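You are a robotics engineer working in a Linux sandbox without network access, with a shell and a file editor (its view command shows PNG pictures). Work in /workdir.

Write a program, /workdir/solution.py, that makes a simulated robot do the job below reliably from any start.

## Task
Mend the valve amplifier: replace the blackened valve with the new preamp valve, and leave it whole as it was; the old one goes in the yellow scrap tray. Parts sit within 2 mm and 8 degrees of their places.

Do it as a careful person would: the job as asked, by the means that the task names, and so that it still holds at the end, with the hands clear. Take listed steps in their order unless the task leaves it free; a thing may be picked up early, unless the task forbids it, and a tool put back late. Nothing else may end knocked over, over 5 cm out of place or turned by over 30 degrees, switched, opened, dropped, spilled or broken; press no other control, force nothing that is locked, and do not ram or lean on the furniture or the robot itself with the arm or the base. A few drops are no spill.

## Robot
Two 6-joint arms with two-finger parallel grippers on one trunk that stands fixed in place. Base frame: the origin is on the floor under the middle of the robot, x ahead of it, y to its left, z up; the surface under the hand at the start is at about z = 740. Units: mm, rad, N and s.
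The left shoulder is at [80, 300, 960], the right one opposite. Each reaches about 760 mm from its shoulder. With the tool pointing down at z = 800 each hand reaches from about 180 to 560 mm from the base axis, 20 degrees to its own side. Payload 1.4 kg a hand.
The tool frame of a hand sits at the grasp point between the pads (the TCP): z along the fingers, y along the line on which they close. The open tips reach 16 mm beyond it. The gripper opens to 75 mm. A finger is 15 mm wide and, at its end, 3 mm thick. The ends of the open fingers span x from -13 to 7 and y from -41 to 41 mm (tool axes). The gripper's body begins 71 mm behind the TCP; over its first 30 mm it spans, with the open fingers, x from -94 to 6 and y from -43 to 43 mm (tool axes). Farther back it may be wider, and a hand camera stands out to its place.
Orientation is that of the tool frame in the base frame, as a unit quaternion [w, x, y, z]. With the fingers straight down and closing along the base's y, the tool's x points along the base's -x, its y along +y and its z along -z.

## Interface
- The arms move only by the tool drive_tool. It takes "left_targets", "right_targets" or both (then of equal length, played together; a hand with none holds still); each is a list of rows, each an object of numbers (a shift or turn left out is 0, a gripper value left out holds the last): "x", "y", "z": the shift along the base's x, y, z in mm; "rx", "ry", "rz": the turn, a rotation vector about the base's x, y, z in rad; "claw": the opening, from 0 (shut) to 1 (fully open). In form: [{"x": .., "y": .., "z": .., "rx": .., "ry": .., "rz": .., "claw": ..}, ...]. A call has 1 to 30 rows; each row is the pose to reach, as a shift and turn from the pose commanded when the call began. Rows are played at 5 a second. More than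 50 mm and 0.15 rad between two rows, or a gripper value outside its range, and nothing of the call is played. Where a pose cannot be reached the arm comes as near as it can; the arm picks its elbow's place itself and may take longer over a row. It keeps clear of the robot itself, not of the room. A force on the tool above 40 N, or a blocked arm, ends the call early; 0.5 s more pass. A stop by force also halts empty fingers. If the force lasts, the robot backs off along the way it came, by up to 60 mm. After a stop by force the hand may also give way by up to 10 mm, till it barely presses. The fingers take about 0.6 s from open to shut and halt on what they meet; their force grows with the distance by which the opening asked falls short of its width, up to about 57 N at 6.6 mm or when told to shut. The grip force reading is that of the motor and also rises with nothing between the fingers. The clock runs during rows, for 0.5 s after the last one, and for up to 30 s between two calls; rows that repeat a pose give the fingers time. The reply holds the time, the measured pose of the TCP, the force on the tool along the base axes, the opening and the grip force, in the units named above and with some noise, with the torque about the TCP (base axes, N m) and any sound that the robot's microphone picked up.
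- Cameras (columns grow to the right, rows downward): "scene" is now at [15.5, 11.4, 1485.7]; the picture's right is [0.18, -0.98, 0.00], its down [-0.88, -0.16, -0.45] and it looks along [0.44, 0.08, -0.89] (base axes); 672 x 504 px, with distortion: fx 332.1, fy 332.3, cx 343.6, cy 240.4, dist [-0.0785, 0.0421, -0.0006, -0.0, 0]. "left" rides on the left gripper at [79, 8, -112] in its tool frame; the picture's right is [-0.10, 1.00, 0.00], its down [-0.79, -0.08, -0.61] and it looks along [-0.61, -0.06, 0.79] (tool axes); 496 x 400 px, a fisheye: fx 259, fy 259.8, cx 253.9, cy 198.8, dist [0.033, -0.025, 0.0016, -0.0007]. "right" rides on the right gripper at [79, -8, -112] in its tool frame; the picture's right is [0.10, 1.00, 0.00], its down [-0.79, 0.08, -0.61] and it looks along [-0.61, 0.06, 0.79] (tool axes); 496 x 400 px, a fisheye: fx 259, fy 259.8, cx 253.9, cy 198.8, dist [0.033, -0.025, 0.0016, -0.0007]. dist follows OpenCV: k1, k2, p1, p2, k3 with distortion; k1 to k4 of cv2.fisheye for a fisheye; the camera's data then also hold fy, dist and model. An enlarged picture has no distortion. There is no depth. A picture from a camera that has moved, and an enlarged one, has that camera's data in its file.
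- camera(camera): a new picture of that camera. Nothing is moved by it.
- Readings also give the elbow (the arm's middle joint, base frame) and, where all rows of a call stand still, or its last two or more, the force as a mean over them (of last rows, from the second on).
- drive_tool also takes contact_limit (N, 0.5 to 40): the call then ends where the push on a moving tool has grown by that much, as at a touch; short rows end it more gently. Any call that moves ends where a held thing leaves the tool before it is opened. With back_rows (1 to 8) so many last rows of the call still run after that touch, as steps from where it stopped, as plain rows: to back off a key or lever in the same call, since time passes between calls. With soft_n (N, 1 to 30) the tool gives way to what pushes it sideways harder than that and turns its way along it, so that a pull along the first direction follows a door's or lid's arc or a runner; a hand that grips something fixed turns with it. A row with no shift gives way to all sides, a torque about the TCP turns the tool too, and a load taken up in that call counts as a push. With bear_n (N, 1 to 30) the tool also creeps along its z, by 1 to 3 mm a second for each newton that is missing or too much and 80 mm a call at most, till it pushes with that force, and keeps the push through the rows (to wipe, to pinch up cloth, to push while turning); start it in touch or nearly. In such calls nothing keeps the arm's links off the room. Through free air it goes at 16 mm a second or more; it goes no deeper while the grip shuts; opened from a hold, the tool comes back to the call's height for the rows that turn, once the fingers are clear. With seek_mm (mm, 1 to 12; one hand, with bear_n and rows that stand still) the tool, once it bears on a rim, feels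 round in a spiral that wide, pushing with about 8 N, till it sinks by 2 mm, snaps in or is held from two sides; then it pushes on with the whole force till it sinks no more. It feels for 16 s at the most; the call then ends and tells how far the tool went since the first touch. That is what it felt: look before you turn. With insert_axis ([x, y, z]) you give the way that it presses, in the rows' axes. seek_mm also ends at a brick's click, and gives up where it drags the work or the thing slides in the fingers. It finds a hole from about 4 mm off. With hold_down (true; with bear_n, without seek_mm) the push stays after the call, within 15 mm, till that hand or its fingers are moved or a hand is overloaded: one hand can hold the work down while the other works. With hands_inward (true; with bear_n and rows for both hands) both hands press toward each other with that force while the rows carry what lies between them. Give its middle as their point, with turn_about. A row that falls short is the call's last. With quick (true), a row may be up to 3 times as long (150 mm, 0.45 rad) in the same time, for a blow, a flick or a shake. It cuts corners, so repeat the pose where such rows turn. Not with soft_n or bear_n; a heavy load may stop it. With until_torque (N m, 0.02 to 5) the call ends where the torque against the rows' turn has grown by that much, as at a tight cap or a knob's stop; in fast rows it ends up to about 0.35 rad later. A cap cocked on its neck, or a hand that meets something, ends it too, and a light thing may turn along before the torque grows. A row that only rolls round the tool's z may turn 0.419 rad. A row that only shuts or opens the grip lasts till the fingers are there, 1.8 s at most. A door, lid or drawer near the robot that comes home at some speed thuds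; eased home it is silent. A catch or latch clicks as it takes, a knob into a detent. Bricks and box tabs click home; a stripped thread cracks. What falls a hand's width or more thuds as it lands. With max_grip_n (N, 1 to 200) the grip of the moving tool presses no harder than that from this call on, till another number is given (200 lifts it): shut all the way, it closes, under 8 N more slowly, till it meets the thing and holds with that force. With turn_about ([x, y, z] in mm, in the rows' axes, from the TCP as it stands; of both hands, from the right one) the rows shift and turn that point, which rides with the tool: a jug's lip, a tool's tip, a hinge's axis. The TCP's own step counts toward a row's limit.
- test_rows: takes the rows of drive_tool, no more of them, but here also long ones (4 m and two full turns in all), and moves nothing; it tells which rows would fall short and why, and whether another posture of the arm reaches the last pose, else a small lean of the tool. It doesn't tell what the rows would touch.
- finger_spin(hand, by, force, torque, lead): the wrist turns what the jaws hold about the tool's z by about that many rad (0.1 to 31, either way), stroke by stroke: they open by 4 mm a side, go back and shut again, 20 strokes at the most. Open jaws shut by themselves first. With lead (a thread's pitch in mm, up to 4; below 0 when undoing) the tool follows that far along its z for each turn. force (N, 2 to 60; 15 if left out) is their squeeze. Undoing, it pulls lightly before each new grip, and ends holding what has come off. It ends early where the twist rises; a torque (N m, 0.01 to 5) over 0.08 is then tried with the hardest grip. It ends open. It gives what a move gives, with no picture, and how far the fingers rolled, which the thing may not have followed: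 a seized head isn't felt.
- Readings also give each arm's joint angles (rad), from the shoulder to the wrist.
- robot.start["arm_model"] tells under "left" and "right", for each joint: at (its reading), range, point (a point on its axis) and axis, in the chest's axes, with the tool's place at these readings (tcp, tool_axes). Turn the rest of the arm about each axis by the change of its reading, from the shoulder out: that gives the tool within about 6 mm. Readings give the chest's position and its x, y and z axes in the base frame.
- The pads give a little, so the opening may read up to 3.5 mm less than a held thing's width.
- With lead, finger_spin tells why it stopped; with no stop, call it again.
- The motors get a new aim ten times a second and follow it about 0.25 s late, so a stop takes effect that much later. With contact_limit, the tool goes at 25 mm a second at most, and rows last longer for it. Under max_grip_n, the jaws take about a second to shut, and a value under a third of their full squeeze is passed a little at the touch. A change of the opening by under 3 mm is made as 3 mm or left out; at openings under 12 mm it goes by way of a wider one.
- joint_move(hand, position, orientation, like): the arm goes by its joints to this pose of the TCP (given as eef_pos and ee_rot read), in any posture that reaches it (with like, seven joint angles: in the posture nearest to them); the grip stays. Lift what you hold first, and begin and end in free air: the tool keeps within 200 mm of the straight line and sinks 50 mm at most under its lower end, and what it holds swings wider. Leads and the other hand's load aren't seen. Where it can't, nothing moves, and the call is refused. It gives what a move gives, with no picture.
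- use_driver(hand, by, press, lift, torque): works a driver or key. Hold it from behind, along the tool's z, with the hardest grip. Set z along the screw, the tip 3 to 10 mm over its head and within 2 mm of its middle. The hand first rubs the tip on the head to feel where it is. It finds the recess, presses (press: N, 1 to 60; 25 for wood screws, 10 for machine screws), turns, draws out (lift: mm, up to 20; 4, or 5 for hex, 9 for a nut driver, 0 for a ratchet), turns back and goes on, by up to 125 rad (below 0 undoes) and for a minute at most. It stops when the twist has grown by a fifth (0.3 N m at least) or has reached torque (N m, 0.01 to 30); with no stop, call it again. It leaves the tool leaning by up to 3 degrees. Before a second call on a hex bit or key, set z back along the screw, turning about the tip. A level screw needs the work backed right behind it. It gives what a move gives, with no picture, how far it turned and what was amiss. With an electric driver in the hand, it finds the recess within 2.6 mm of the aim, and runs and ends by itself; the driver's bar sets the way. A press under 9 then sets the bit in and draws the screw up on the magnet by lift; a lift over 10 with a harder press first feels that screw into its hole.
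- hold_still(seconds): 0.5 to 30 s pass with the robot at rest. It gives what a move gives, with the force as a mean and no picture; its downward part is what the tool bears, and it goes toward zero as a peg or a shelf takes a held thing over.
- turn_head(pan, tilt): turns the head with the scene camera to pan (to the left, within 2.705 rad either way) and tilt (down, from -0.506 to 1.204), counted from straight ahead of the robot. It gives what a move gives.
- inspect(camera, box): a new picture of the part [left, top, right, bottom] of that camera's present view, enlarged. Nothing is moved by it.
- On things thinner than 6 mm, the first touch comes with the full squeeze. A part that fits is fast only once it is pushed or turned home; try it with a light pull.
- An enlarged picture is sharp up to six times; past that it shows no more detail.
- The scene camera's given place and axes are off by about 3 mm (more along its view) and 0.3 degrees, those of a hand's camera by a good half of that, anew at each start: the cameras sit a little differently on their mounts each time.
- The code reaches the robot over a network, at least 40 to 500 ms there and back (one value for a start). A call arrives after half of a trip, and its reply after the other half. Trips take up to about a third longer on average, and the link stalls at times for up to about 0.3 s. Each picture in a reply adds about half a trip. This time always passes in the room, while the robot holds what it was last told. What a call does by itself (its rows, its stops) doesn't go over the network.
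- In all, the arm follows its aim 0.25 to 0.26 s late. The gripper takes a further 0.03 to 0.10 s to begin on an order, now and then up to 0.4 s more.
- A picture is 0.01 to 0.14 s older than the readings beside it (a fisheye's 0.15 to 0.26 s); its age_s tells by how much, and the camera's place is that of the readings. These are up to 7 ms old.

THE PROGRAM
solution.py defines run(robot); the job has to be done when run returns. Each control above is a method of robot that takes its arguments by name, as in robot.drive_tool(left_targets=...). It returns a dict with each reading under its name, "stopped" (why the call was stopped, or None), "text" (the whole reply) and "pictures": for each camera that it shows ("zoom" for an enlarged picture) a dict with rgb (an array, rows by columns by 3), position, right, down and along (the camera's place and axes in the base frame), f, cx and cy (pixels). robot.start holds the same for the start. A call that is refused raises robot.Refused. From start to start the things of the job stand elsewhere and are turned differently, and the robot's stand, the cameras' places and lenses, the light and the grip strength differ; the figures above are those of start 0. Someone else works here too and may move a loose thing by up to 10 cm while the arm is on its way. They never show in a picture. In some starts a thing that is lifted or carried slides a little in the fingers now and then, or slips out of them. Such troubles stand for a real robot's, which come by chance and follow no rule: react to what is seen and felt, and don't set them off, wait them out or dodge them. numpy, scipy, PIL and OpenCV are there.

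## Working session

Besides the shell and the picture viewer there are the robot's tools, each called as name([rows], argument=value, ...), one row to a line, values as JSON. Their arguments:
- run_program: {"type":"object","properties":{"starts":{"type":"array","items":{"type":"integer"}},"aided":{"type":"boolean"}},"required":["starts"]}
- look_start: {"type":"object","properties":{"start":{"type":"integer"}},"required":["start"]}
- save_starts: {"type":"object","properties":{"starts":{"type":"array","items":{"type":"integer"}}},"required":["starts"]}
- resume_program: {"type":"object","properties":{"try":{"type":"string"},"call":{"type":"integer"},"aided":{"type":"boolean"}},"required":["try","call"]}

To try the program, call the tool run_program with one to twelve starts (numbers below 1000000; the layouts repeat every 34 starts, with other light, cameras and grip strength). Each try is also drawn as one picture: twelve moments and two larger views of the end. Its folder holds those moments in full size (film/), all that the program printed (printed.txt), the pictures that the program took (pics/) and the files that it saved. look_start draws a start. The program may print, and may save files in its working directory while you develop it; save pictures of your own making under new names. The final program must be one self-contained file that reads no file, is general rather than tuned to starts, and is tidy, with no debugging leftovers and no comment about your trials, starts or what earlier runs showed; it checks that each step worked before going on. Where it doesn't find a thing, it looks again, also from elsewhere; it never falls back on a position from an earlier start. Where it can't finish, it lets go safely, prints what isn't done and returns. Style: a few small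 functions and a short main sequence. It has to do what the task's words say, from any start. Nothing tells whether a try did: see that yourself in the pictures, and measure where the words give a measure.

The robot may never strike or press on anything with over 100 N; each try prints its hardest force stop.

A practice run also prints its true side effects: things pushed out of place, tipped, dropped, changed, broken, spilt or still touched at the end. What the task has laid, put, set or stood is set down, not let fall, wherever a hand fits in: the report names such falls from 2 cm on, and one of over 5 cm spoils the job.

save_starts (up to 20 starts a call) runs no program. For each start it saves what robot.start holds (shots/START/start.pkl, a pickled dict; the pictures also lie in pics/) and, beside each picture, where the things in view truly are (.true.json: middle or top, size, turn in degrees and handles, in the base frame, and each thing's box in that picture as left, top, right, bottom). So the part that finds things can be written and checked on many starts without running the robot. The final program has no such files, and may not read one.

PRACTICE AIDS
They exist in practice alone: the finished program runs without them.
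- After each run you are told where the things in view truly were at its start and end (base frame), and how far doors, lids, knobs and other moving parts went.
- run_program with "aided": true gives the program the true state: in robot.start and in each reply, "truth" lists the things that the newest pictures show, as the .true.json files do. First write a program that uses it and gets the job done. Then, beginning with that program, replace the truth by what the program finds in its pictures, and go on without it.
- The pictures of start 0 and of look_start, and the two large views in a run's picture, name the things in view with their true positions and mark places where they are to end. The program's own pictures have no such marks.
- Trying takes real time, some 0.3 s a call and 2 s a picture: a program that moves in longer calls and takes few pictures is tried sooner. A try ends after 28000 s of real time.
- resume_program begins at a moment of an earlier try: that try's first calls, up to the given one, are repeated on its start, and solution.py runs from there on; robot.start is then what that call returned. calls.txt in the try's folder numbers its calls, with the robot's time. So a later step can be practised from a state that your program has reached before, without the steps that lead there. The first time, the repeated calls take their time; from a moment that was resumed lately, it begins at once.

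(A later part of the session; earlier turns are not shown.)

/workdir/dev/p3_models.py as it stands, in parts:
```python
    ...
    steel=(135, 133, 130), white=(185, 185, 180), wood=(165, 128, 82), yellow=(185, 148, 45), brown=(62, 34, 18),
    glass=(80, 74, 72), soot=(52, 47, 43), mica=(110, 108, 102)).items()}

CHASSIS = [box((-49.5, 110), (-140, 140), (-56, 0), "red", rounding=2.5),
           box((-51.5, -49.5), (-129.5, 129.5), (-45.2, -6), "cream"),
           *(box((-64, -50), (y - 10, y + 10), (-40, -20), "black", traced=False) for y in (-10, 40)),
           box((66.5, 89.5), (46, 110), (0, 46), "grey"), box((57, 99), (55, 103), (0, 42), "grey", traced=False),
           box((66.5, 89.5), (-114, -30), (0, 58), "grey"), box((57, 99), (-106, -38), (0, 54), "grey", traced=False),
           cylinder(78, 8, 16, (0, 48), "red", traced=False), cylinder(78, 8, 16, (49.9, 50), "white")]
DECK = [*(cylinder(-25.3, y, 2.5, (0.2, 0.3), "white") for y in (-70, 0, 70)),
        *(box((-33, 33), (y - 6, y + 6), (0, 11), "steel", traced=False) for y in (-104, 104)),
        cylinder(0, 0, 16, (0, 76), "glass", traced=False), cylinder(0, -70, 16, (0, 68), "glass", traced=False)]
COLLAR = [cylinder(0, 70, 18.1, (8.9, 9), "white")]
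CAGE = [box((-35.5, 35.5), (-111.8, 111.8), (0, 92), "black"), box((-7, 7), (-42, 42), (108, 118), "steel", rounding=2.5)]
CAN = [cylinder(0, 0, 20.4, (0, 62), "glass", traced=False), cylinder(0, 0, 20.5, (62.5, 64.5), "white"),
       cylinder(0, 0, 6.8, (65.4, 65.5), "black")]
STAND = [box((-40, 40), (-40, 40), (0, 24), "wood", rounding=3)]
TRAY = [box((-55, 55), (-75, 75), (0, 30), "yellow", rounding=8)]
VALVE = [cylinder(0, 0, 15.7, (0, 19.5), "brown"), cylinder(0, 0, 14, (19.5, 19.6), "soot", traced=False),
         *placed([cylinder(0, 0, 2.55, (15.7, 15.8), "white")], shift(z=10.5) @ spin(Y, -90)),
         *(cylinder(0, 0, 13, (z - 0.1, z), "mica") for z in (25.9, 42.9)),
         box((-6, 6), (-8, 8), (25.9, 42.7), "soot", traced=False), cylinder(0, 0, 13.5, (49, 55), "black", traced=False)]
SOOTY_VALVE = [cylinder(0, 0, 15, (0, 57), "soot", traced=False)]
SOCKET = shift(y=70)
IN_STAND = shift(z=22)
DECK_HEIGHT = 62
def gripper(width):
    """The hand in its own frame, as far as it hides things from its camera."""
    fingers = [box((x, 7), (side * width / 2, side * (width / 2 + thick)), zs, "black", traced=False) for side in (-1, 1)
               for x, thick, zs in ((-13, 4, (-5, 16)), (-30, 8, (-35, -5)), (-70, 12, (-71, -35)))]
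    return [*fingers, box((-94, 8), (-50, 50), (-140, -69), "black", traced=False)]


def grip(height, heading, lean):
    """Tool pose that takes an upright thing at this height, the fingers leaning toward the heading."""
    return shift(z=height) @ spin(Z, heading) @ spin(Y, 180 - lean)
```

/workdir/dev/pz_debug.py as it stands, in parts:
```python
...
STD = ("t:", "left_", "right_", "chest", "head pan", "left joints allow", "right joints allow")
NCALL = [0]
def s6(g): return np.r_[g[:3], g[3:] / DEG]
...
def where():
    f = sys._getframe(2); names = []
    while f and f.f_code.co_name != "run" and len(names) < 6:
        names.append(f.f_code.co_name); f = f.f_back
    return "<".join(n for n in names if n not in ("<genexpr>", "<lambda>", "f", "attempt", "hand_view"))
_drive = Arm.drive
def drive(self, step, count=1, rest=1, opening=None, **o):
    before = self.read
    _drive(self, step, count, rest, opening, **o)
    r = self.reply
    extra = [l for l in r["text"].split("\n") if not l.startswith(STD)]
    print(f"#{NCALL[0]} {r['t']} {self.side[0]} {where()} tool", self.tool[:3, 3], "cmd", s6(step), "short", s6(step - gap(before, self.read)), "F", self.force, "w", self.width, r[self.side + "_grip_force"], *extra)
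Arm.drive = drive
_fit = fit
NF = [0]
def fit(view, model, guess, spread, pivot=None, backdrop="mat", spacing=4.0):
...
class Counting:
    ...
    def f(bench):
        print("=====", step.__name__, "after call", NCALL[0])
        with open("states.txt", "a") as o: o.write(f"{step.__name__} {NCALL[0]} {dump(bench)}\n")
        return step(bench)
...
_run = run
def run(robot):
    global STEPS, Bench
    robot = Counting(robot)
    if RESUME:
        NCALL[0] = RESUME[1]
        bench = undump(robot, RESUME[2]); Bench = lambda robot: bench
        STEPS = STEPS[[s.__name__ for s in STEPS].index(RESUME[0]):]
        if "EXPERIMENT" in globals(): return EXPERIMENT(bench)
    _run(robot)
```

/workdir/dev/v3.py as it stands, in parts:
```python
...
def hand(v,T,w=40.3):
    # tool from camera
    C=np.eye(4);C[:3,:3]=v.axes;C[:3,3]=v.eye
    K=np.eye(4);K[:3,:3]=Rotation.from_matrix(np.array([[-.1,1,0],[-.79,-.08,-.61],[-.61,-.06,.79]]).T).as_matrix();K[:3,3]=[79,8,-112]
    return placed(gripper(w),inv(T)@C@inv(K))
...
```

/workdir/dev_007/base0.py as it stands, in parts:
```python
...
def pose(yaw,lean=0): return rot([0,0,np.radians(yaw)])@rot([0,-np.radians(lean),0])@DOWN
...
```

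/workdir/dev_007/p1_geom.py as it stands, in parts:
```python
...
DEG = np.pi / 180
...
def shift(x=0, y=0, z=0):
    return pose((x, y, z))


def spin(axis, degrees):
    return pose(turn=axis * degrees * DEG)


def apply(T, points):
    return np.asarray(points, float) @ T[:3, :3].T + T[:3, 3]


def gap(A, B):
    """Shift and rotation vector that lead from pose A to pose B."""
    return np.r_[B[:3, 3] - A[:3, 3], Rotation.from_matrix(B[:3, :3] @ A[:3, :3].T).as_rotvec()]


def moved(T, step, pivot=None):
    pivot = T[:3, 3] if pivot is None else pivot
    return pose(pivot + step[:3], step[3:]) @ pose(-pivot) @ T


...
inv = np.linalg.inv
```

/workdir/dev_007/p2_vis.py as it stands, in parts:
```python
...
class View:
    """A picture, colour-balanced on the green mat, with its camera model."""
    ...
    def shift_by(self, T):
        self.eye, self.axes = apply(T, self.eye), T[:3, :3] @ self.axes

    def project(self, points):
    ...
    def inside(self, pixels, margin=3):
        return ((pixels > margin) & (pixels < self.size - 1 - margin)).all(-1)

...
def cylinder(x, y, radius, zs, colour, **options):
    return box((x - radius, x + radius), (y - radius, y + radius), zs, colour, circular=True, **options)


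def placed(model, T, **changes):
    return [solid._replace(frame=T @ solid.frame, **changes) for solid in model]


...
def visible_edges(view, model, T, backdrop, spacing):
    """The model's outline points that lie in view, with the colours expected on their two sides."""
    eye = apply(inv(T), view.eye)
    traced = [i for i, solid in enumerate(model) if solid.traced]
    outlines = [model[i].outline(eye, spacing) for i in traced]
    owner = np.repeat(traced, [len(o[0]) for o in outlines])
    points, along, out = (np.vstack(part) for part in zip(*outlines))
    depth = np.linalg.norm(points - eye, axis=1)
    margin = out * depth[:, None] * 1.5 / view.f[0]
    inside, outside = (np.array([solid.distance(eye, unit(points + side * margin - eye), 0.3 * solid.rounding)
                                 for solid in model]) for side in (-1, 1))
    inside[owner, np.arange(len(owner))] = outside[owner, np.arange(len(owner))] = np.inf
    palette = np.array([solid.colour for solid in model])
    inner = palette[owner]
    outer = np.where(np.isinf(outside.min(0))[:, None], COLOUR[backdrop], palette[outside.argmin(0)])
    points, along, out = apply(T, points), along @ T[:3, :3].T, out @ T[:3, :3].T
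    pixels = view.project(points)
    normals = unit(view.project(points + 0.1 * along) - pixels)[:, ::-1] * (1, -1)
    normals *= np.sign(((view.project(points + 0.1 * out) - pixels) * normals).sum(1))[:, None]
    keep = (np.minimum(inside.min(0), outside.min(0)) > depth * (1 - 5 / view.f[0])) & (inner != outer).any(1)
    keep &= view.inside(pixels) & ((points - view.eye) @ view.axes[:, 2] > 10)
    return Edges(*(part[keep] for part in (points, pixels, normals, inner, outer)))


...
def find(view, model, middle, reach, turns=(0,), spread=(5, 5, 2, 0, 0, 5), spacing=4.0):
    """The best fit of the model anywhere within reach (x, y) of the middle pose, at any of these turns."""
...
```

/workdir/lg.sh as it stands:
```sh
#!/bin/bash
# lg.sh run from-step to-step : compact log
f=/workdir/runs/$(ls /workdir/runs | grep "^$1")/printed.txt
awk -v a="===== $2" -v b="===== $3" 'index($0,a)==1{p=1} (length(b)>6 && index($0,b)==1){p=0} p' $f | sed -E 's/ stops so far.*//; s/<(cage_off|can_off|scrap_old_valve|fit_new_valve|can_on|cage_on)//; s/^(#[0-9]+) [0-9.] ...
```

View /workdir/pics/a.png

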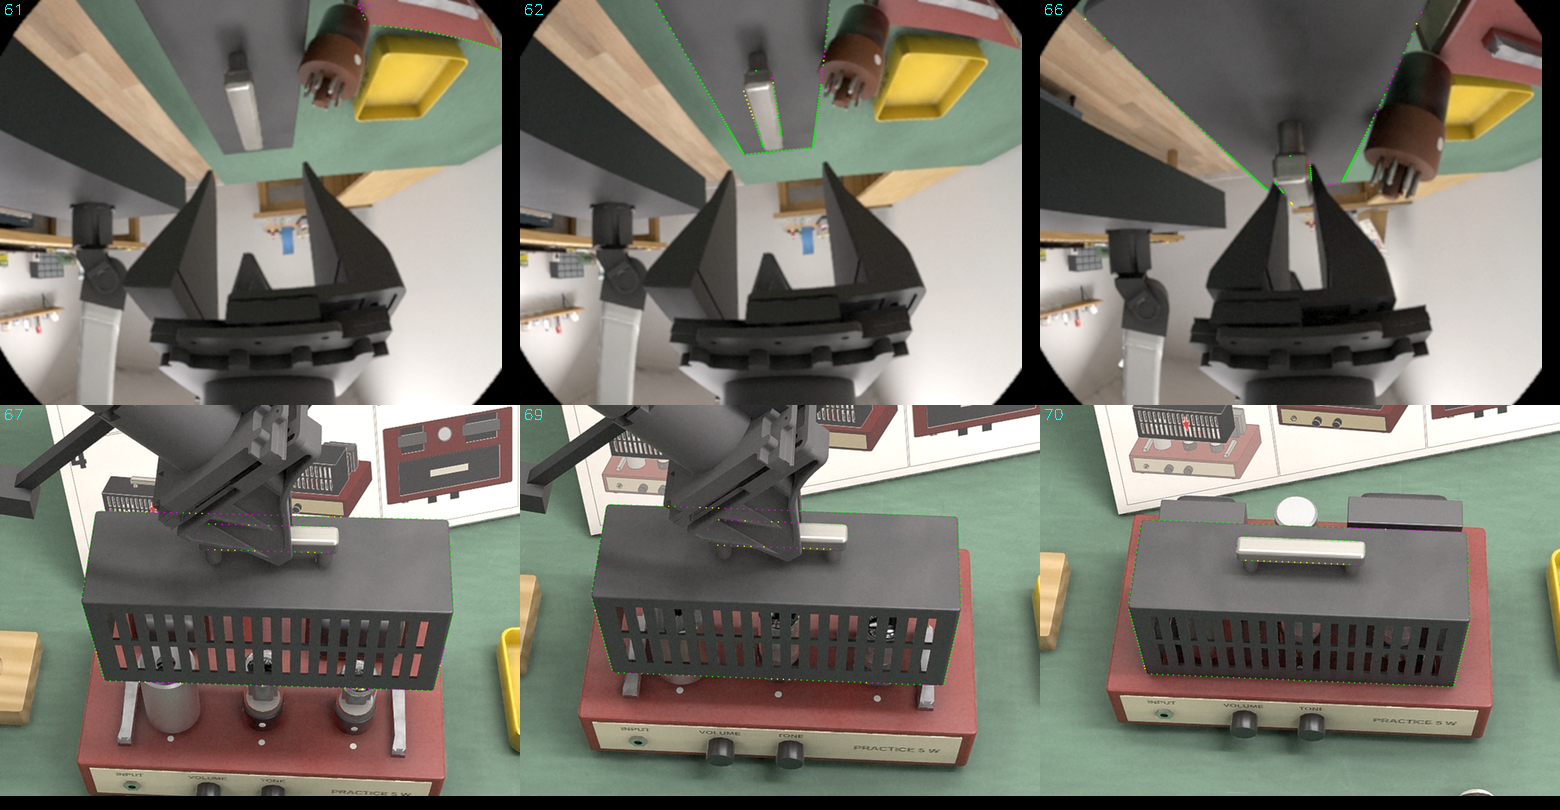

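```bash
cd /workdir && python3 - <<'E'
s=open('dev/p3_models.py').read()
s=s.replace('mica=(110, 108, 102))','mica=(110, 108, 102), tin=(88, 100, 88))')
a=s.index('CAN = ');b=s.index('STAND = ')
s=s[:a]+'''CAN = [cylinder(0, 0, 21.15, (-0.7, 63.6), "tin"), cylinder(0, 0, 21.15, (63.7, 63.8), "white"),
       cylinder(0, 0, 18.5, (63.8, 65.6), "white", traced=False), cylinder(0, 0, 6.6, (65.6, 65.65), "black")]
'''+s[b:]
open('dev/p3_models.py','w').write(s)
s=open('dev/p2_vis.py').read()
s=s.replace("""    keep = (np.minimum(inside.min(0), outside.min(0)) > depth * (1 - 5 / view.f[0])) & (inner != outer).any(1)
    keep &= view.inside(pixels) & ((points - view.eye) @ view.axes[:, 2] > 10)""","""    keep = np.minimum(inside.min(0), outside.min(0)) > depth * (1 - 5 / view.f[0])
    keep &= (np.abs(inner - outer).max(1) > 12) & view.inside(pixels) & ((points - view.eye) @ view.axes[:, 2] > 10)""")
open('dev/p2_vis.py','w').write(s)
E
cat > dev/p4_arm.py <<'E'


# ---------------------------------------------------------------- the arms

class Trouble(Exception):
    """A step did not work."""


class Arm:
    """One arm. Its readings are off by some mm and degrees; `error` is that offset, as last seen by its camera."""
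    MOST_DOUBT = np.array([7, 7, 7, 3, 3, 3.0])

    def __init__(self, robot, side):
        self.robot, self.side = robot, side
        self.error, self.doubt = np.zeros(6), self.MOST_DOUBT
        self.gain = View(robot.start["pictures"][side]).gain
        self.part = self.held = self.wide = None
        self.snapped = False
        self.note(robot.start)

    def note(self, reply):
        turn = Rotation.from_quat(np.roll(reply[self.side + "_ee_rot"], -1)).as_rotvec()
        self.read = pose(reply[self.side + "_eef_pos"], turn)
        self.push, self.width = reply[self.side + "_force"][2], reply[self.side + "_grip_width"]
        self.snapped |= "snap" in reply["text"]
        self.reply = reply

    @property
    def tool(self):
        return moved(self.read, self.error)

    @property
    def load(self):
        """Pose of the held part."""
        return self.tool @ self.held

    def drive(self, step, count=1, rest=1, opening=None, **options):
        """Shift and turn the commanded pose by this step in so many rows, then stand still for some more."""
        shares = np.minimum(np.arange(1, count + rest + 1) / count, 1)
        rows = [dict(zip(("x", "y", "z", "rx", "ry", "rz"), map(float, share * step))) for share in shares]
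        if opening is not None:
            rows = [dict(row, claw=min(1.0, opening / 75)) for row in rows]
        reply = self.robot.drive_tool(**{self.side + "_targets": rows}, **options)
        self.note(reply)
        if self.part and self.width < 0.6 * self.part.width:
            name, self.part = self.part.name, None
            raise Trouble(f"the {name} slipped out of the {self.side} hand")
        if reply["stopped"]:
            raise Trouble(f"the {self.side} arm was stopped: {reply['stopped']}")

    def move(self, target, pace=25, opening=None):
        """Straight to the target, by about `pace` mm a row."""
        step = gap(self.read, moved(target, -self.error))
        length, angle = np.linalg.norm(step[:3]), np.linalg.norm(step[3:])
        self.doubt = np.minimum(self.doubt + (length / 500 + angle / 2) * self.MOST_DOUBT, self.MOST_DOUBT)
        self.drive(step, int(np.clip(np.ceil(max(length / pace, angle / 0.09)), 1, 28)), opening=opening)

    def settle(self, target, within, pace=10):
        """Move, then work off what friction and sag leave of the way."""
        for tries in range(7):
            miss = gap(self.tool, target)
            length = np.linalg.norm(miss[:3])
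            if length < within and np.linalg.norm(miss[3:]) < within * DEG:
                break
            if tries > 1 and length > 12:
                raise Trouble(f"the {self.side} hand does not get where it should")
            self.move(target, pace)

    def rise(self, height):
        if self.tool[2, 3] < height - 10:
            self.move(shift(z=height - self.tool[2, 3]) @ self.tool, 12)

    def travel(self, target, height, opening=None):
        """Up to a safe height, across, and down to the target."""
        over = shift(z=max(0, height - target[2, 3])) @ target
        self.rise(height)
        self.move(over, opening=opening)
        if target[2, 3] < height - 1:
            self.settle(over, 8)
            self.move(target, 15)

    def set_opening(self, opening, **options):
        self.drive(np.zeros(6), 3, opening=opening, **options)

    def look(self, at=None, size=0):
        """A picture of the hand camera, placed by the known error; enlarged about a point if one is given."""
        if at is None:
            view = self.wide = View(self.robot.camera(camera=self.side)["pictures"][self.side], self.gain)
        else:
            view = enlarged(self.robot, self.side, self.wide, at, size)
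        view.shift_by(self.tool @ inv(self.read))
        return view

    def in_the_way(self, T):
        """The hand and its load as solids in the frame T."""
        load = placed(self.part.model, self.held, traced=False) if self.part else []
        return placed(gripper(self.width) + load, inv(T) @ self.tool)

    def anchor(self, view, model, known):
        """Learn the error from a thing whose true pose is known."""
        found = fit(view, model + self.in_the_way(known), known, self.doubt, self.tool[:3, 3])
        if found.count < 70 or found.share < 0.55:
            return False
        view.shift_by(known @ inv(found.pose))
        self.error = gap(self.read, known @ inv(found.pose) @ self.tool)
        self.doubt = 0.3 * self.MOST_DOUBT
        return True


def enlarged(robot, camera, wide, at, size):
    """A new, enlarged picture of the region of this size (mm) about a point; `wide` is the camera's whole view."""
    half = 0.5 * size * wide.f[0] / np.linalg.norm(at - wide.eye) * wide.size / wide.size[0]
    middle = np.clip(wide.project(at), half, wide.size - half)
    reply = robot.inspect(camera=camera, box=[int(v) for v in (*(middle - half), *(middle + half))])
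    return View(reply["pictures"]["zoom"], wide.gain)
E
cat > dev/p5_job.py <<'E'


# ---------------------------------------------------------------- looking

Part = namedtuple("Part", "name model grip width opening squeeze")
CAGE_PART = Part("cage", CAGE, grip(114, -90, 45), 14, 50, 200)
CAN_PART = Part("shield can", CAN, grip(48, -5, 22), 41, 60, 30)
OLD_VALVE = Part("blackened valve", SOOTY_VALVE, grip(45, 18, 55), 28, 44, 30)
NEW_VALVE = Part("new valve", VALVE, grip(41, -10, 22), 28, 56, 35)


class Bench:
    """What is known of the things on the table."""

    def __init__(self, robot):
        self.robot, self.left, self.right = robot, Arm(robot, "left"), Arm(robot, "right")
        self.amp = self.wide = self.cage = self.can = None
        self.on_amp = CAGE

    def scene(self):
        self.wide = View(self.robot.camera(camera="scene")["pictures"]["scene"])
        return self.wide

    def close_up(self, at, size):
        return enlarged(self.robot, "scene", self.wide, at, size)

    def on_table(self, x, y):
        return self.amp @ shift(x, y, -DECK_HEIGHT)

    def level(self, height):
        return self.amp[2, 3] + height

    def hand_view(self, arm, must=False):
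        view = arm.look()
        if not arm.anchor(view, CHASSIS + self.on_amp, self.amp) and must:
            raise Trouble(f"the {arm.side} hand's camera does not make out the amplifier")
        return view


def sure(found, name, least=0.6):
    if found.share < least:
        raise Trouble(f"the {name} is not to be seen where it was looked for")
    return found.pose


def see(bench, arm, name, model, T):
    """Pose of a loose thing before the hand."""
    view = bench.hand_view(arm)
    spread = np.hypot(arm.doubt, (4, 4, 0, 0, 0, 3))
    return sure(fit(view, model + arm.in_the_way(T), T, spread, arm.tool[:3, 3]), name)


def see_load(bench, arm):
    """Measure anew how the held part sits in the fingers, over the amplifier."""
    T, model, spacing = arm.load, arm.part.model, 4
    if arm.part is CAGE_PART:
        view = bench.close_up(apply(T, (0, 0, 40)), 340)
        model, backdrop = model + placed(CHASSIS, inv(T) @ bench.amp, traced=False), "mat"
    else:
        view, backdrop, spacing = bench.hand_view(arm, must=True), "red", 1.5
        T = arm.load
        if arm.part is NEW_VALVE:
            view = arm.look(apply(T, (0, 0, 25)), 100)
    model = model + placed(gripper(arm.width), inv(arm.held))
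    found = fit(view, model, T, (3, 3, 3, 2.5, 2.5, 3), arm.tool[:3, 3], backdrop, spacing)
    arm.held = inv(arm.tool) @ sure(found, arm.part.name, 0.5)


# ---------------------------------------------------------------- handling

def park(arm):
    side = 1 if arm.side == "left" else -1
    target = shift(270, side * 420) @ grip(950, 0, 22)
    if np.linalg.norm(gap(arm.tool, target)[:3]) > 30:
        arm.travel(target, 950)


def take(bench, arm, part, T, height, look):
    """Grip the part at pose T; `look` gives that pose anew as the hand comes nearer."""
    arm.travel(shift(z=60) @ T @ part.grip, height, part.opening)
    for above, within in ((25, 3), (0, 1.5)):
        T = look(T)
        arm.settle(shift(z=above) @ T @ part.grip, within)
    arm.set_opening(0, max_grip_n=part.squeeze)
    if abs(arm.width - part.width) > 3.5:
        arm.set_opening(part.opening)
        raise Trouble(f"the fingers did not close on the {part.name}")
    T = look(T)
    arm.part, arm.held = part, inv(arm.tool) @ T


def take_off(bench, arm, part, T, height, rise):
    take(bench, arm, part, T, height, lambda T: bench.hand_view(arm, must=True) and T)
    lift(arm, rise)


def lift(arm, rise):
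    start = arm.tool
    for z in (8, 16, 30, rise):
        arm.move(shift(z=z) @ start, 4 if z <= 30 else 10)


def lower(arm, goal):
    """Let the held part down toward its goal pose in short steps until it bears; gives the height that is left."""
    free = 12
    for _ in range(40):
        before = arm.load[2, 3]
        step = 0.4 * gap(arm.tool, goal @ inv(arm.held))
        step[2] = -3
        arm.drive(step, 2)
        if arm.push > free + 5 or arm.load[2, 3] < goal[2, 3] - 8:
            break
        if before - arm.load[2, 3] > 2.2:
            free = min(12, arm.push + 1)
    return arm.load[2, 3] - goal[2, 3]


def press(arm):
    """Push the held part down until it is heard to snap home."""
    for _ in range(12):
        if arm.snapped or arm.push > 34:
            break
        arm.drive(np.r_[0, 0, -2.5, 0, 0, 0], 2, rest=2)
    return arm.snapped


def seat(bench, arm, goal, above, snaps):
    """Bring the held part down into its place; where it catches, lift it a little, look and aim anew."""
    for tries in range(10):
        aim = goal @ spin(Z, 137 * tries) @ shift(0.25 * tries) @ spin(Z, -137 * tries + 0.5 * tries * (-1) ** tries)
        see_load(bench, arm)
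        arm.settle(shift(z=above) @ aim @ inv(arm.held), 1.3)
        arm.snapped = False
        left = lower(arm, aim)
        if left < 4 and (not snaps or press(arm)):
            return
        above = max(left, 0) + 8
        arm.settle(shift(z=above) @ aim @ inv(arm.held), 3, 4)
    raise Trouble(f"the {arm.part.name} does not go home")


def let_go(arm, rise=70):
    if arm.push > 6:
        arm.drive(np.r_[0, 0, arm.push / 2.5, 0, 0, 0], 3)
    opening, arm.part = arm.part.opening, None
    arm.set_opening(opening)
    arm.move(shift(z=rise) @ arm.tool, 10)


def set_down(arm, spot):
    arm.move(shift(z=45) @ spot @ inv(arm.held), 15)
    arm.settle(shift(z=18) @ spot @ inv(arm.held), 4)
    if lower(arm, spot) > 14:
        raise Trouble(f"something is under the {arm.part.name}")
    let_go(arm)


# ---------------------------------------------------------------- the job

def find_amplifier(bench):
    park(bench.left), park(bench.right)
    eye = bench.robot.start["pictures"]["scene"]["position"]
    bench.robot.turn_head(pan=0.05, tilt=float(np.arctan2(eye[2] - 780, 430 - eye[0])))
    found = find(bench.scene(), CHASSIS + CAGE, shift(430, 30, 802), (170, 250), range(-30, 31, 6))
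    view = bench.close_up(apply(sure(found, "amplifier"), (20, 0, 20)), 380)
    bench.amp = sure(fit(view, CHASSIS + CAGE, found.pose, (3, 3, 3, 0, 0, 1)), "amplifier")


def cage_off(bench):
    left = bench.left
    if not left.part:
        left.travel(shift(y=120, z=90) @ bench.amp @ CAGE_PART.grip, bench.level(170))
        bench.hand_view(left, must=True)
        take_off(bench, left, CAGE_PART, bench.amp, bench.level(160), 100)
    bench.on_amp = DECK + placed(CAN, SOCKET)
    left.move(bench.amp @ shift(-135, -60, 100) @ inv(left.held), 15)
    bench.cage = bench.on_table(-135, -170)
    set_down(left, bench.cage)


def can_off(bench):
    left = bench.left
    if not left.part:
        take_off(bench, left, CAN_PART, bench.amp @ SOCKET, bench.level(130), 75)
    bench.on_amp = DECK + placed(SOOTY_VALVE, SOCKET)
    bench.can = bench.on_table(-115, 110) @ spin(Z, -70)
    left.travel(shift(z=100) @ bench.can @ inv(left.held), bench.level(120))
    bench.hand_view(left)
    set_down(left, bench.can)


def scrap_old_valve(bench):
    right = bench.right
    park(bench.left), park(right)
    tray = sure(find(bench.scene(), TRAY, bench.on_table(60, -270), (180, 180), range(-90, 90, 10)), "tray")
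    if not right.part:
        right.travel(bench.amp @ shift(-20, -20) @ grip(140, 18, 35), bench.level(140))
        bench.hand_view(right, must=True)
        take_off(bench, right, OLD_VALVE, bench.amp @ SOCKET, bench.level(130), 100)
    bench.on_amp = DECK + COLLAR
    right.move(shift(*tray[:3, 3]) @ grip(200, 10, 25))
    right.move(shift(*tray[:3, 3]) @ grip(120, 10, 15))
    tray = see(bench, right, "tray", TRAY, tray)
    T = shift(*tray[:3, 3]) @ spin(Z, 10)
    right.settle(T @ grip(62, 0, 15), 4)
    right.set_opening(0, max_grip_n=8)
    for x, z in ((0, 52), (8, 44), (15, 35), (19, 27)):
        right.move(T @ shift(x) @ grip(z, 0, 15), 4)
    right.look()
    let_go(right, 100)
    park(right)


def fit_new_valve(bench):
    left, goal = bench.left, bench.amp @ SOCKET
    if not left.part:
        park(left)
        stand = sure(find(bench.scene(), STAND, bench.on_table(50, 260), (180, 180), range(-45, 45, 10)), "valve stand")
        model = VALVE + placed(STAND, inv(IN_STAND))
        take(bench, left, NEW_VALVE, stand @ IN_STAND, bench.level(125), lambda T: see(bench, left, "new valve", model, T))
        lift(left, 50)
    left.travel(shift(z=35) @ goal @ inv(left.held), bench.level(100))
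    see_load(bench, left)
    left.settle(shift(z=24) @ goal @ inv(left.held), 2)
    seat(bench, left, goal, 20, snaps=True)
    bench.on_amp = DECK + placed(SOOTY_VALVE, SOCKET)
    let_go(left)


def can_on(bench):
    left, goal = bench.left, bench.amp @ SOCKET
    if not left.part:
        park(left)
        can = sure(find(bench.scene(), CAN, bench.can, (130, 130), spread=(5, 5, 0, 0, 0, 0)), "shield can")
        take(bench, left, CAN_PART, can, bench.level(125), lambda T: see(bench, left, "shield can", CAN, T))
        lift(left, 50)
    left.travel(shift(z=78) @ goal @ inv(left.held), bench.level(125))
    see_load(bench, left)
    left.settle(shift(z=68) @ goal @ inv(left.held), 2)
    seat(bench, left, goal, 66, snaps=True)
    bench.on_amp = DECK + placed(CAN, SOCKET)
    let_go(left)


def cage_on(bench):
    left = bench.left
    if not left.part:
        park(left)
        cage = sure(find(bench.scene(), CAGE, bench.cage, (130, 130), range(-40, 41, 8)), "cage")
        take(bench, left, CAGE_PART, cage, bench.level(160), lambda T: see(bench, left, "cage", CAGE, T))
        lift(left, 60)
        left.move(bench.amp @ shift(-135, -60, 105) @ inv(left.held), 15)
    left.move(bench.amp @ shift(z=105) @ inv(left.held), 15)
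    for above in (92, 40):
        see_load(bench, left)
        left.settle(shift(z=above) @ bench.amp @ inv(left.held), 2.5)
    seat(bench, left, bench.amp, 20, snaps=False)
    let_go(left)
    park(left)
    view = bench.close_up(apply(bench.amp, (20, 0, 20)), 380)
    fit(view, CAGE + placed(CHASSIS, np.eye(4), traced=False), bench.amp, (3, 3, 3, 1, 1, 1))


STEPS = [find_amplifier, cage_off, can_off, scrap_old_valve, fit_new_valve, can_on, cage_on]


def attempt(bench, step):
    for _ in range(3):
        try:
            step(bench)
            return True
        except Trouble as trouble:
            print("TROUBLE", trouble)
            if "slipped" in str(trouble):
                for arm in (bench.left, bench.right):
                    arm.look(); arm.rise(960); park(arm)
                bench.scene()
                return False
            for arm in (bench.left, bench.right):
                arm.rise(950)
    return False


def run(robot):
    bench = Bench(robot)
    for step in STEPS:
        if not attempt(bench, step):
            break
E
python3 - <<'E'
s=open('/workdir/dev/pz_debug.py').read()
a=s.index('def drive(');b=s.index('Arm.drive = drive')
s=s[:a]+'''def drive(self, step, count=1, rest=1, opening=None, **o):
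    before = self.read
    try: _drive(self, step, count, rest, opening, **o)
    finally:
        r = self.reply
        extra = [l for l in r["text"].split("\\n") if not l.startswith(STD + ("stops so far",))]
        print(f"#{NCALL[0]} {r['t']} {self.side[0]} {where()} tool", self.tool[:3, 3], "cmd", s6(step), "short", s6(step - gap(before, self.read)), "F", np.array(r[self.side + "_force"]), "w", self.width, r[self.side + "_grip_force"], *extra, *(["STOPPED", r["stopped"]] if r["stopped"] else []))
'''+s[b:]
s=s.replace("    _run(robot)\n","    _run(robot)\n    print('\\n'.join(['.'*100]*30))\n")
open('/workdir/dev/pz_debug.py','w').write(s)
E
sed -i "s/    print('\\\\n'.join(\['.'\*100\]\*30))/    print(' ' * 3000)/" dev/pz_debug.py; tail -n 3 dev/pz_debug.py; ./build.sh pz_debug.py
```

```text
        if "EXPERIMENT" in globals(): return EXPERIMENT(bench)
    _run(robot)
    print(' ' * 3000)
```

run_program(starts=[1,2,4,6], aided=true)

```text
start 1: the program ran to its end; ended at 260 s after 156 calls; force stops 0; side effects: none; picture: runs/013_start1/film.png
truly, at the start (base frame, mm): valve cage middle [377.0, 80.0, 861.0], turned -90.0 degrees; preamp valve middle [430.0, 327.0, 784.0], turned -87.0 degrees; rectifier valve middle [377.0, 10.0, 829.0], turned -90.0 degrees; shield can middle [377.0, 150.0, 835.0], turned -90.0 degrees; yellow scrap tray top [440.0, -190.0, 744.0], turned -90.0 degrees; valve stand middle [430.0, 327.0, 752.0], turned -87.0 degrees; yellow scrap tray middle [440.0, -190.0, 755.0], turned -90.0 degrees; valve amplifier middle [400.0, 80.0, 800.0], turned -90.0 degrees; leaflet middle [679.0, -17.0, 873.0], turned -109.0 degrees
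truly, at the end (base frame, mm): valve cage middle [249.0, -88.0, 799.0], turned -90.0 degrees; preamp valve middle [377.0, 150.0, 824.0], turned -90.0 degrees; power valve middle [377.0, 80.0, 833.0], turned -90.0 degrees; rectifier valve middle [377.0, 10.0, 829.0], turned -90.0 degrees; shield can middle [264.0, 188.0, 773.0], turned -162.0 degrees; blackened valve middle [447.0, -189.0, 760.0], turned -79.0 degrees; yellow scrap tray top [440.0, -190.0, 744.0], turned -90.0 degrees; valve amplifier middle [400.0, 80.0, 800.0], turned -90.0 degrees; valve stand middle [431.0, 326.0, 752.0], turned -87.0 degrees; yellow scrap tray middle [440.0, -190.0, 755.0], turned -90.0 degrees

start 2: the program ran to its end; ended at 46 s after 28 calls; force stops 0; side effects: none; picture: runs/013_start2/film.png
truly, at the start (base frame, mm): valve cage middle [477.0, 30.0, 861.0], turned -90.0 degrees; preamp valve middle [528.0, 276.0, 784.0], turned -94.0 degrees; power valve middle [477.0, 30.0, 833.0], turned -90.0 degrees; rectifier valve middle [477.0, -40.0, 829.0], turned -90.0 degrees; shield can middle [477.0, 100.0, 835.0], turned -90.0 degrees; yellow scrap tray top [561.0, -259.0, 744.0], turned -61.0 degrees; valve stand middle [528.0, 276.0, 752.0], turned -94.0 degrees; yellow scrap tray middle [561.0, -259.0, 755.0], turned -61.0 degrees; valve amplifier middle [500.0, 30.0, 800.0], turned -90.0 degrees
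truly, at the end (base frame, mm): valve cage middle [490.0, 14.0, 865.0], turned -88.0 degrees; preamp valve middle [528.0, 276.0, 784.0], turned -94.0 degrees; power valve middle [477.0, 30.0, 833.0], turned -90.0 degrees; rectifier valve middle [477.0, -40.0, 829.0], turned -90.0 degrees; shield can middle [477.0, 100.0, 835.0], turned -90.0 degrees; yellow scrap tray top [561.0, -259.0, 744.0], turned -61.0 degrees; valve stand middle [528.0, 276.0, 752.0], turned -94.0 degrees; yellow scrap tray middle [561.0, -259.0, 755.0], turned -61.0 degrees

start 4: the program ran to its end; ended at 278 s after 161 calls; force stops 0; side effects: none; picture: runs/013_start4/film.png
truly, at the start (base frame, mm): valve cage middle [477.0, 80.0, 861.0], turned -90.0 degrees; preamp valve middle [529.0, 319.0, 784.0], turned -86.0 degrees; power valve middle [477.0, 80.0, 833.0], turned -90.0 degrees; rectifier valve middle [477.0, 10.0, 829.0], turned -90.0 degrees; shield can middle [477.0, 150.0, 835.0], turned -90.0 degrees; yellow scrap tray top [540.0, -190.0, 744.0], turned -90.0 degrees; valve stand middle [529.0, 319.0, 752.0], turned -86.0 degrees; yellow scrap tray middle [540.0, -190.0, 755.0], turned -90.0 degrees; valve amplifier middle [500.0, 80.0, 800.0], turned -90.0 degrees; leaflet middle [759.0, -25.0, 873.0], turned -76.0 degrees
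truly, at the end (base frame, mm): valve cage middle [345.0, -87.0, 799.0], turned -90.0 degrees; preamp valve middle [477.0, 150.0, 824.0], turned -90.0 degrees; power valve middle [477.0, 80.0, 833.0], turned -90.0 degrees; rectifier valve middle [477.0, 10.0, 829.0], turned -90.0 degrees; shield can middle [360.0, 191.0, 773.0], turned -161.0 degrees; blackened valve middle [547.0, -192.0, 760.0], turned -84.0 degrees; yellow scrap tray top [540.0, -190.0, 744.0], turned -90.0 degrees; valve amplifier middle [500.0, 80.0, 800.0], turned -90.0 degrees; valve stand middle [529.0, 319.0, 752.0], turned -86.0 degrees; yellow scrap tray middle [540.0, -190.0, 755.0], turned -90.0 degrees

start 6: the program ran to its end; ended at 42 s after 27 calls; force stops 0; side effects: none; picture: runs/013_start6/film.png
truly, at the start (base frame, mm): valve cage middle [377.0, -20.0, 861.0], turned -90.0 degrees; preamp valve middle [423.0, 214.0, 784.0], turned -85.0 degrees; power valve middle [377.0, -20.0, 833.0], turned -90.0 degrees; rectifier valve middle [377.0, -90.0, 829.0], turned -90.0 degrees; shield can middle [377.0, 50.0, 835.0], turned -90.0 degrees; yellow scrap tray top [440.0, -287.0, 744.0], turned -97.0 degrees; yellow scrap tray middle [440.0, -287.0, 755.0], turned -97.0 degrees; valve stand middle [423.0, 214.0, 752.0], turned -85.0 degrees; valve amplifier middle [400.0, -20.0, 800.0], turned -90.0 degrees; leaflet middle [648.0, -113.0, 873.0], turned -98.0 degrees
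truly, at the end (base frame, mm): valve cage middle [250.0, -88.0, 799.0], turned -95.0 degrees; preamp valve middle [423.0, 214.0, 784.0], turned -85.0 degrees; power valve middle [377.0, -20.0, 833.0], turned -90.0 degrees; rectifier valve middle [377.0, -90.0, 829.0], turned -90.0 degrees; shield can middle [377.0, 50.0, 835.0], turned -90.0 degrees; yellow scrap tray top [440.0, -287.0, 744.0], turned -97.0 degrees; yellow scrap tray middle [440.0, -287.0, 755.0], turned -97.0 degrees; valve stand middle [423.0, 214.0, 752.0], turned -85.0 degrees
```

```bash
cd /workdir && for s in 1 2 4 6; do echo "== $s"; grep -E "TROUBLE|heard|STOPPED|reach" runs/013_start$s/printed.txt | sed -E 's/tool.*F /F /' | cut -c1-260; done; for s in 2 6; do ./lg.sh 013_start$s cage_off | tail -n 14 | cut -c1-250; done
```

```text
== 1
#43 73.3 l set_opening<take<take_off<can_off F [-1.1  1.1  0. ] w 40.9 26.7 heard: pop
#86 138.8 r move<lift<take_off<scrap_old_valve F [-0.1 -0.5 -2.7] w 27.9 25.9 heard: pop
#134 211.3 l press<seat<fit_new_valve F [-4.7  2.6 23. ] w 27.7 31.7 heard: snap
TROUBLE the shield can is not to be seen where it was looked for
TROUBLE the shield can is not to be seen where it was looked for
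TROUBLE the shield can is not to be seen where it was looked for
== 2
#24 40.4 l move<lift<take_off<cage_off F [ 0.3 -0.1  0. ] w 0.0 40.2 stopped in row 9 (left hand): the held thing left the tool; the commanded pose is now the measured one STOPPED stopped in row 9 (left hand): the held thing left the tool; the commanded pose i
TROUBLE the cage slipped out of the left hand
== 4
#49 82.0 l move<lift<take_off<can_off F [ 2.3  0.1 -2.1] w 40.3 27.0 heard: pop
#82 138.4 r set_opening<take<take_off<scrap_old_valve F [ 3.9  4.8 -0.4] w 27.7 27.0 heard: pop
#100 170.1 r move<rise<travel<park<scrap_old_valve F [-2.3 -0.8  1.3] w 43.9 0.1 right hand out of reach, approached as far as the arm can: row 8 (row 8: joint 4 at its end (1 is at the shoulder); short by 12.0 mm and 0.0 rad)
#139 226.3 l press<seat<fit_new_valve F [-5.3  1.8 24.5] w 27.7 32.8 heard: snap
TROUBLE the shield can is not to be seen where it was looked for
TROUBLE the shield can is not to be seen where it was looked for
TROUBLE the shield can is not to be seen where it was looked for
== 6
#23 36.3 l move<set_down<cage_off F [ 0.2  1.  -0.1] w 0.0 41.3 heard: thud stopped in row 6 (left hand): the held thing left the tool; the commanded pose is now the measured one STOPPED stopped in row 6 (left hand): the held thing left the tool; the commanded
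TROUBLE the cage slipped out of the left hand
#16 l move<settle<take<take_off [474.3 31.8 915.1] cmd [-1.9 0.8 -25.3] short [1. -1.3 -4.1] F [0.5 -1.2 1.8] w 49.9 0.1
#17 l move<settle<take<take_off [475. 32.2 910.6] cmd [1. -1.3 -4.1] short [0.3 -1.7 0.4] F [-1. -0.3 0.6] w 49.9 0.0
#18 l move<settle<take<take_off [475.3 30.3 909.7] cmd [0.3 -1.7 0.4] short [-0. 0.2 1.3] F [2.9 -1.2 1.1] w 49.9 0.1
#19 l set_opening<take<take_off [475.1 29.4 910.2] cmd [0. 0. 0.] short [0.2 0.9 -0.5] F [1.4 -1. 1.5] w 13.9 52.7
 truth cage [478, 30, 861] 0 0
 fit8 anchor<take<take_off [474.4 28.3 796.4 -0. 0.9 -0. ] d [-0.8 -2.1 -0.6 -0. 0.9 -0.2] share 0.78 n 137
#21 l move<lift<take_off [474.1 32. 914.7] cmd [0. 0. 8.] short [0.1 -0.6 4.1] F [-4.8 1.9 -5.8] w 13.9 53.2
#22 l move<lift<take_off [472.5 33.2 923.9] cmd [0.1 -0.6 12.1] short [1.7 -1.8 2.9] F [0.5 0.5 -5.7] w 13.9 53.2
#23 l move<lift<take_off [475.9 32.8 937.1] cmd [1.7 -1.8 16.9] short [-1.7 -1.4 3.7] F [-1.3 0.3 -5.9] w 13.9 52.8
#24 l move<lift<take_off [476.6 28.6 1020. ] cmd [-1.7 -1.4 73.7] short [-2.4 2.8 -9.2] F [0.3 -0.1 0. ] w 0.0 40.2 stopped in row 9 (left hand): the held thing left the tool; the commanded is now the measured one STOPPED stopped in row 9 (left hand)
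TROUBLE the cage slipped out of the left hand
 truth cage [490, 14, 865] 2 8
#26 l move<travel<park [271.2 417.9 950.3] cmd [-206.6 391.4 -70.] short [-1.2 2.1 -0.3] F [0.3 0.1 1.8] w 0.0 40.6
 
 fit7 anchor<take<take_off [375.9 -21.9 804.8 -0.1 -0.1 0.4] d [0.8 -0.7 -0.8 -0.1 -0.1 -0.1] share 0.76 n 141
#15 l move<settle<take<take_off [375.1 -20.4 919.3] cmd [-0.9 1.2 -27.4] short [0. -0.9 0.3] F [-0.8 -0.3 1.8] w 50.1 0.0
#16 l set_opening<take<take_off [376. -20.2 917.8] cmd [0. 0. 0.] short [-0.9 -0.2 1.5] F [-3.7 1.5 0.1] w 13.7 54.1
 fit8 anchor<take<take_off [373.5 -21.3 805.2 0. 0.5 0.3] d [-1.6 -0.1 -0.4 0. 0.5 -0.2] share 0.74 n 127
#18 l move<lift<take_off [377. -20.2 921.5] cmd [0. 0. 8.] short [-0.3 0.2 4.7] F [-1.9 0.5 -5.4] w 13.7 53.9
#19 l move<lift<take_off [375.5 -18.3 931.8] cmd [-0.3 0.2 12.7] short [1.2 -1.7 2.4] F [3.9 -3.1 -4.1] w 13.7 54.1
#20 l move<lift<take_off [376.4 -17.8 945.1] cmd [1.2 -1.7 16.4] short [0.3 -2.2 3.1] F [0.2 0.2 -7.4] w 13.7 54.0
#21 l move<lift<take_off [378.4 -20.5 1017.9] cmd [0.3 -2.2 73.1] short [-1.7 0.5 0.3] F [-0.6 0.6 -7.3] w 13.7 53.7
#22 l move [238.4 -78. 1016.6] cmd [-136.2 -60.6 0.3] short [3.8 -3.1 1.6] F [3. -4.3 -2.3] w 13.7 54.1
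#23 l move<set_down [244.3 -135.8 973.8] cmd [4.7 -113.1 -115.4] short [-1.2 -55.3 -72.6] F [0.2 1. -0.1] w 0.0 41.3 heard: thud stopped in row 6 (left hand): the held thing left the tool; the commanded is now the measured one STOPPED stopped in row 
TROUBLE the cage slipped out of the left hand
 truth cage [250, -88, 799] -5 0
#25 l move<travel<park [269.9 418. 948.1] cmd [25.7 555.8 -23.8] short [0.1 2. 1.9] F [-1.8 -2.7 -1.7] w 0.0 41.0
 
```

```bash
cd /workdir && ./lg.sh 013_start1 can_on | head -n 8 | cut -c1-200; ./lg.sh 013_start4 can_on | head -n 12 | cut -c1-200; python3 - <<'E'
from PIL import Image
import glob
ims=[]
for s in (2,6,1,4):
    f=sorted(glob.glob(f'/workdir/runs/013_start{s}/pics/*scene.png'))[-1]
    ims.append(Image.open(f).crop((130,60,530,360)).resize((720,540),Image.BICUBIC))
W=Image.new('RGB',(1440,1080))
for i,im in enumerate(ims):W.paste(im,(i%2*720,i//2*540))
W.save('/workdir/pics/a.png')
E
```

```text
===== can_on after call 137
#138 l move<rise<travel<park [378.9 147.6 951.4] cmd [0. 0. 31.2] short [-0.6 -0.1 -1.4] F [-0.1 0.5 -2.2] w 55.6 0.0
#139 l move<travel<park [268.3 424.5 951.7] cmd [-108.9 272.4 -1.4] short [1.7 -4.5 -1.7] F [-0.3 -0.1 -1.2] w 55.6 0.1
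 truth preamp [377, 150, 824] 0 0
 fit35 find [263.5 187.8 743.9 0. 0. -70.1] d [-2.3 -1.2 0. 0. 0. 0. ] share 1.00 n 54
#141 l move<travel<take [261.6 185.4 928.6] cmd [-4.8 -236.7 -20.8] short [1.9 2.4 2.3] F [-2.8 1. -0.8] w 59.8 0.0
#142 l move<travel<take [263.5 188.9 853.3] cmd [1.9 2.4 -76.7] short [-0. -1.1 -1.4] F [0.8 -0.7 1. ] w 59.8 0.1
 fit36 anchor<see<take [374.6 80.8 805.4 -0.1 -0.5 -0. ] d [-1. 1.9 -0.4 -0.1 -0.5 0.1] share 0.79 n 251
===== can_on after call 142
#143 l move<rise<travel<park [473.7 145.6 951.5] cmd [0. 0. 47.6] short [0. -0.2 -1.5] F [-0.5 0.2 -1.8] w 55.6 0.1
#144 l move<travel<park [268.8 421.4 951.9] cmd [-203.7 274.4 -1.5] short [1.2 -1.4 -1.9] F [2.1 0.9 -0.2] w 55.6 0.0
 truth preamp [477, 150, 824] 0 0
 fit35 find [360.2 190.6 738.1 0. 0. -70.4] d [-0.1 -2.1 0. 0. 0. 0. ] share 1.00 n 53
#146 l move<travel<take [359.6 189. 925.6] cmd [91.4 -230.8 -26.8] short [0.6 1.6 -0.5] F [-3. 0.2 -0.4] w 59.8 0.3
#147 l move<travel<take [358.9 192.3 845.1] cmd [0.6 1.6 -79.5] short [1.3 -1.7 1.] F [0.2 -1.1 1.4] w 59.8 0.1
 fit36 anchor<see<take [474.3 74.5 801.2 -0.4 -0.6 -0.3] d [-0.4 -2.5 1.1 -0.4 -0.6 0. ] share 0.86 n 269
 fit37 see<take [359.8 182.9 735. 0.1 0.1 -70.4] d [-0.5 -7.8 -3.1 0.1 0. -0. ] share 0.38 n 16
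TROUBLE the shield can is not to be seen where it was looked for
#149 l move<rise [362.2 194.3 947.3] cmd [0. 0. 104.1] short [-2.4 0.2 2.7] F [1.8 0. -2.2] w 59.8 0.0
===== can_on after call 149
```

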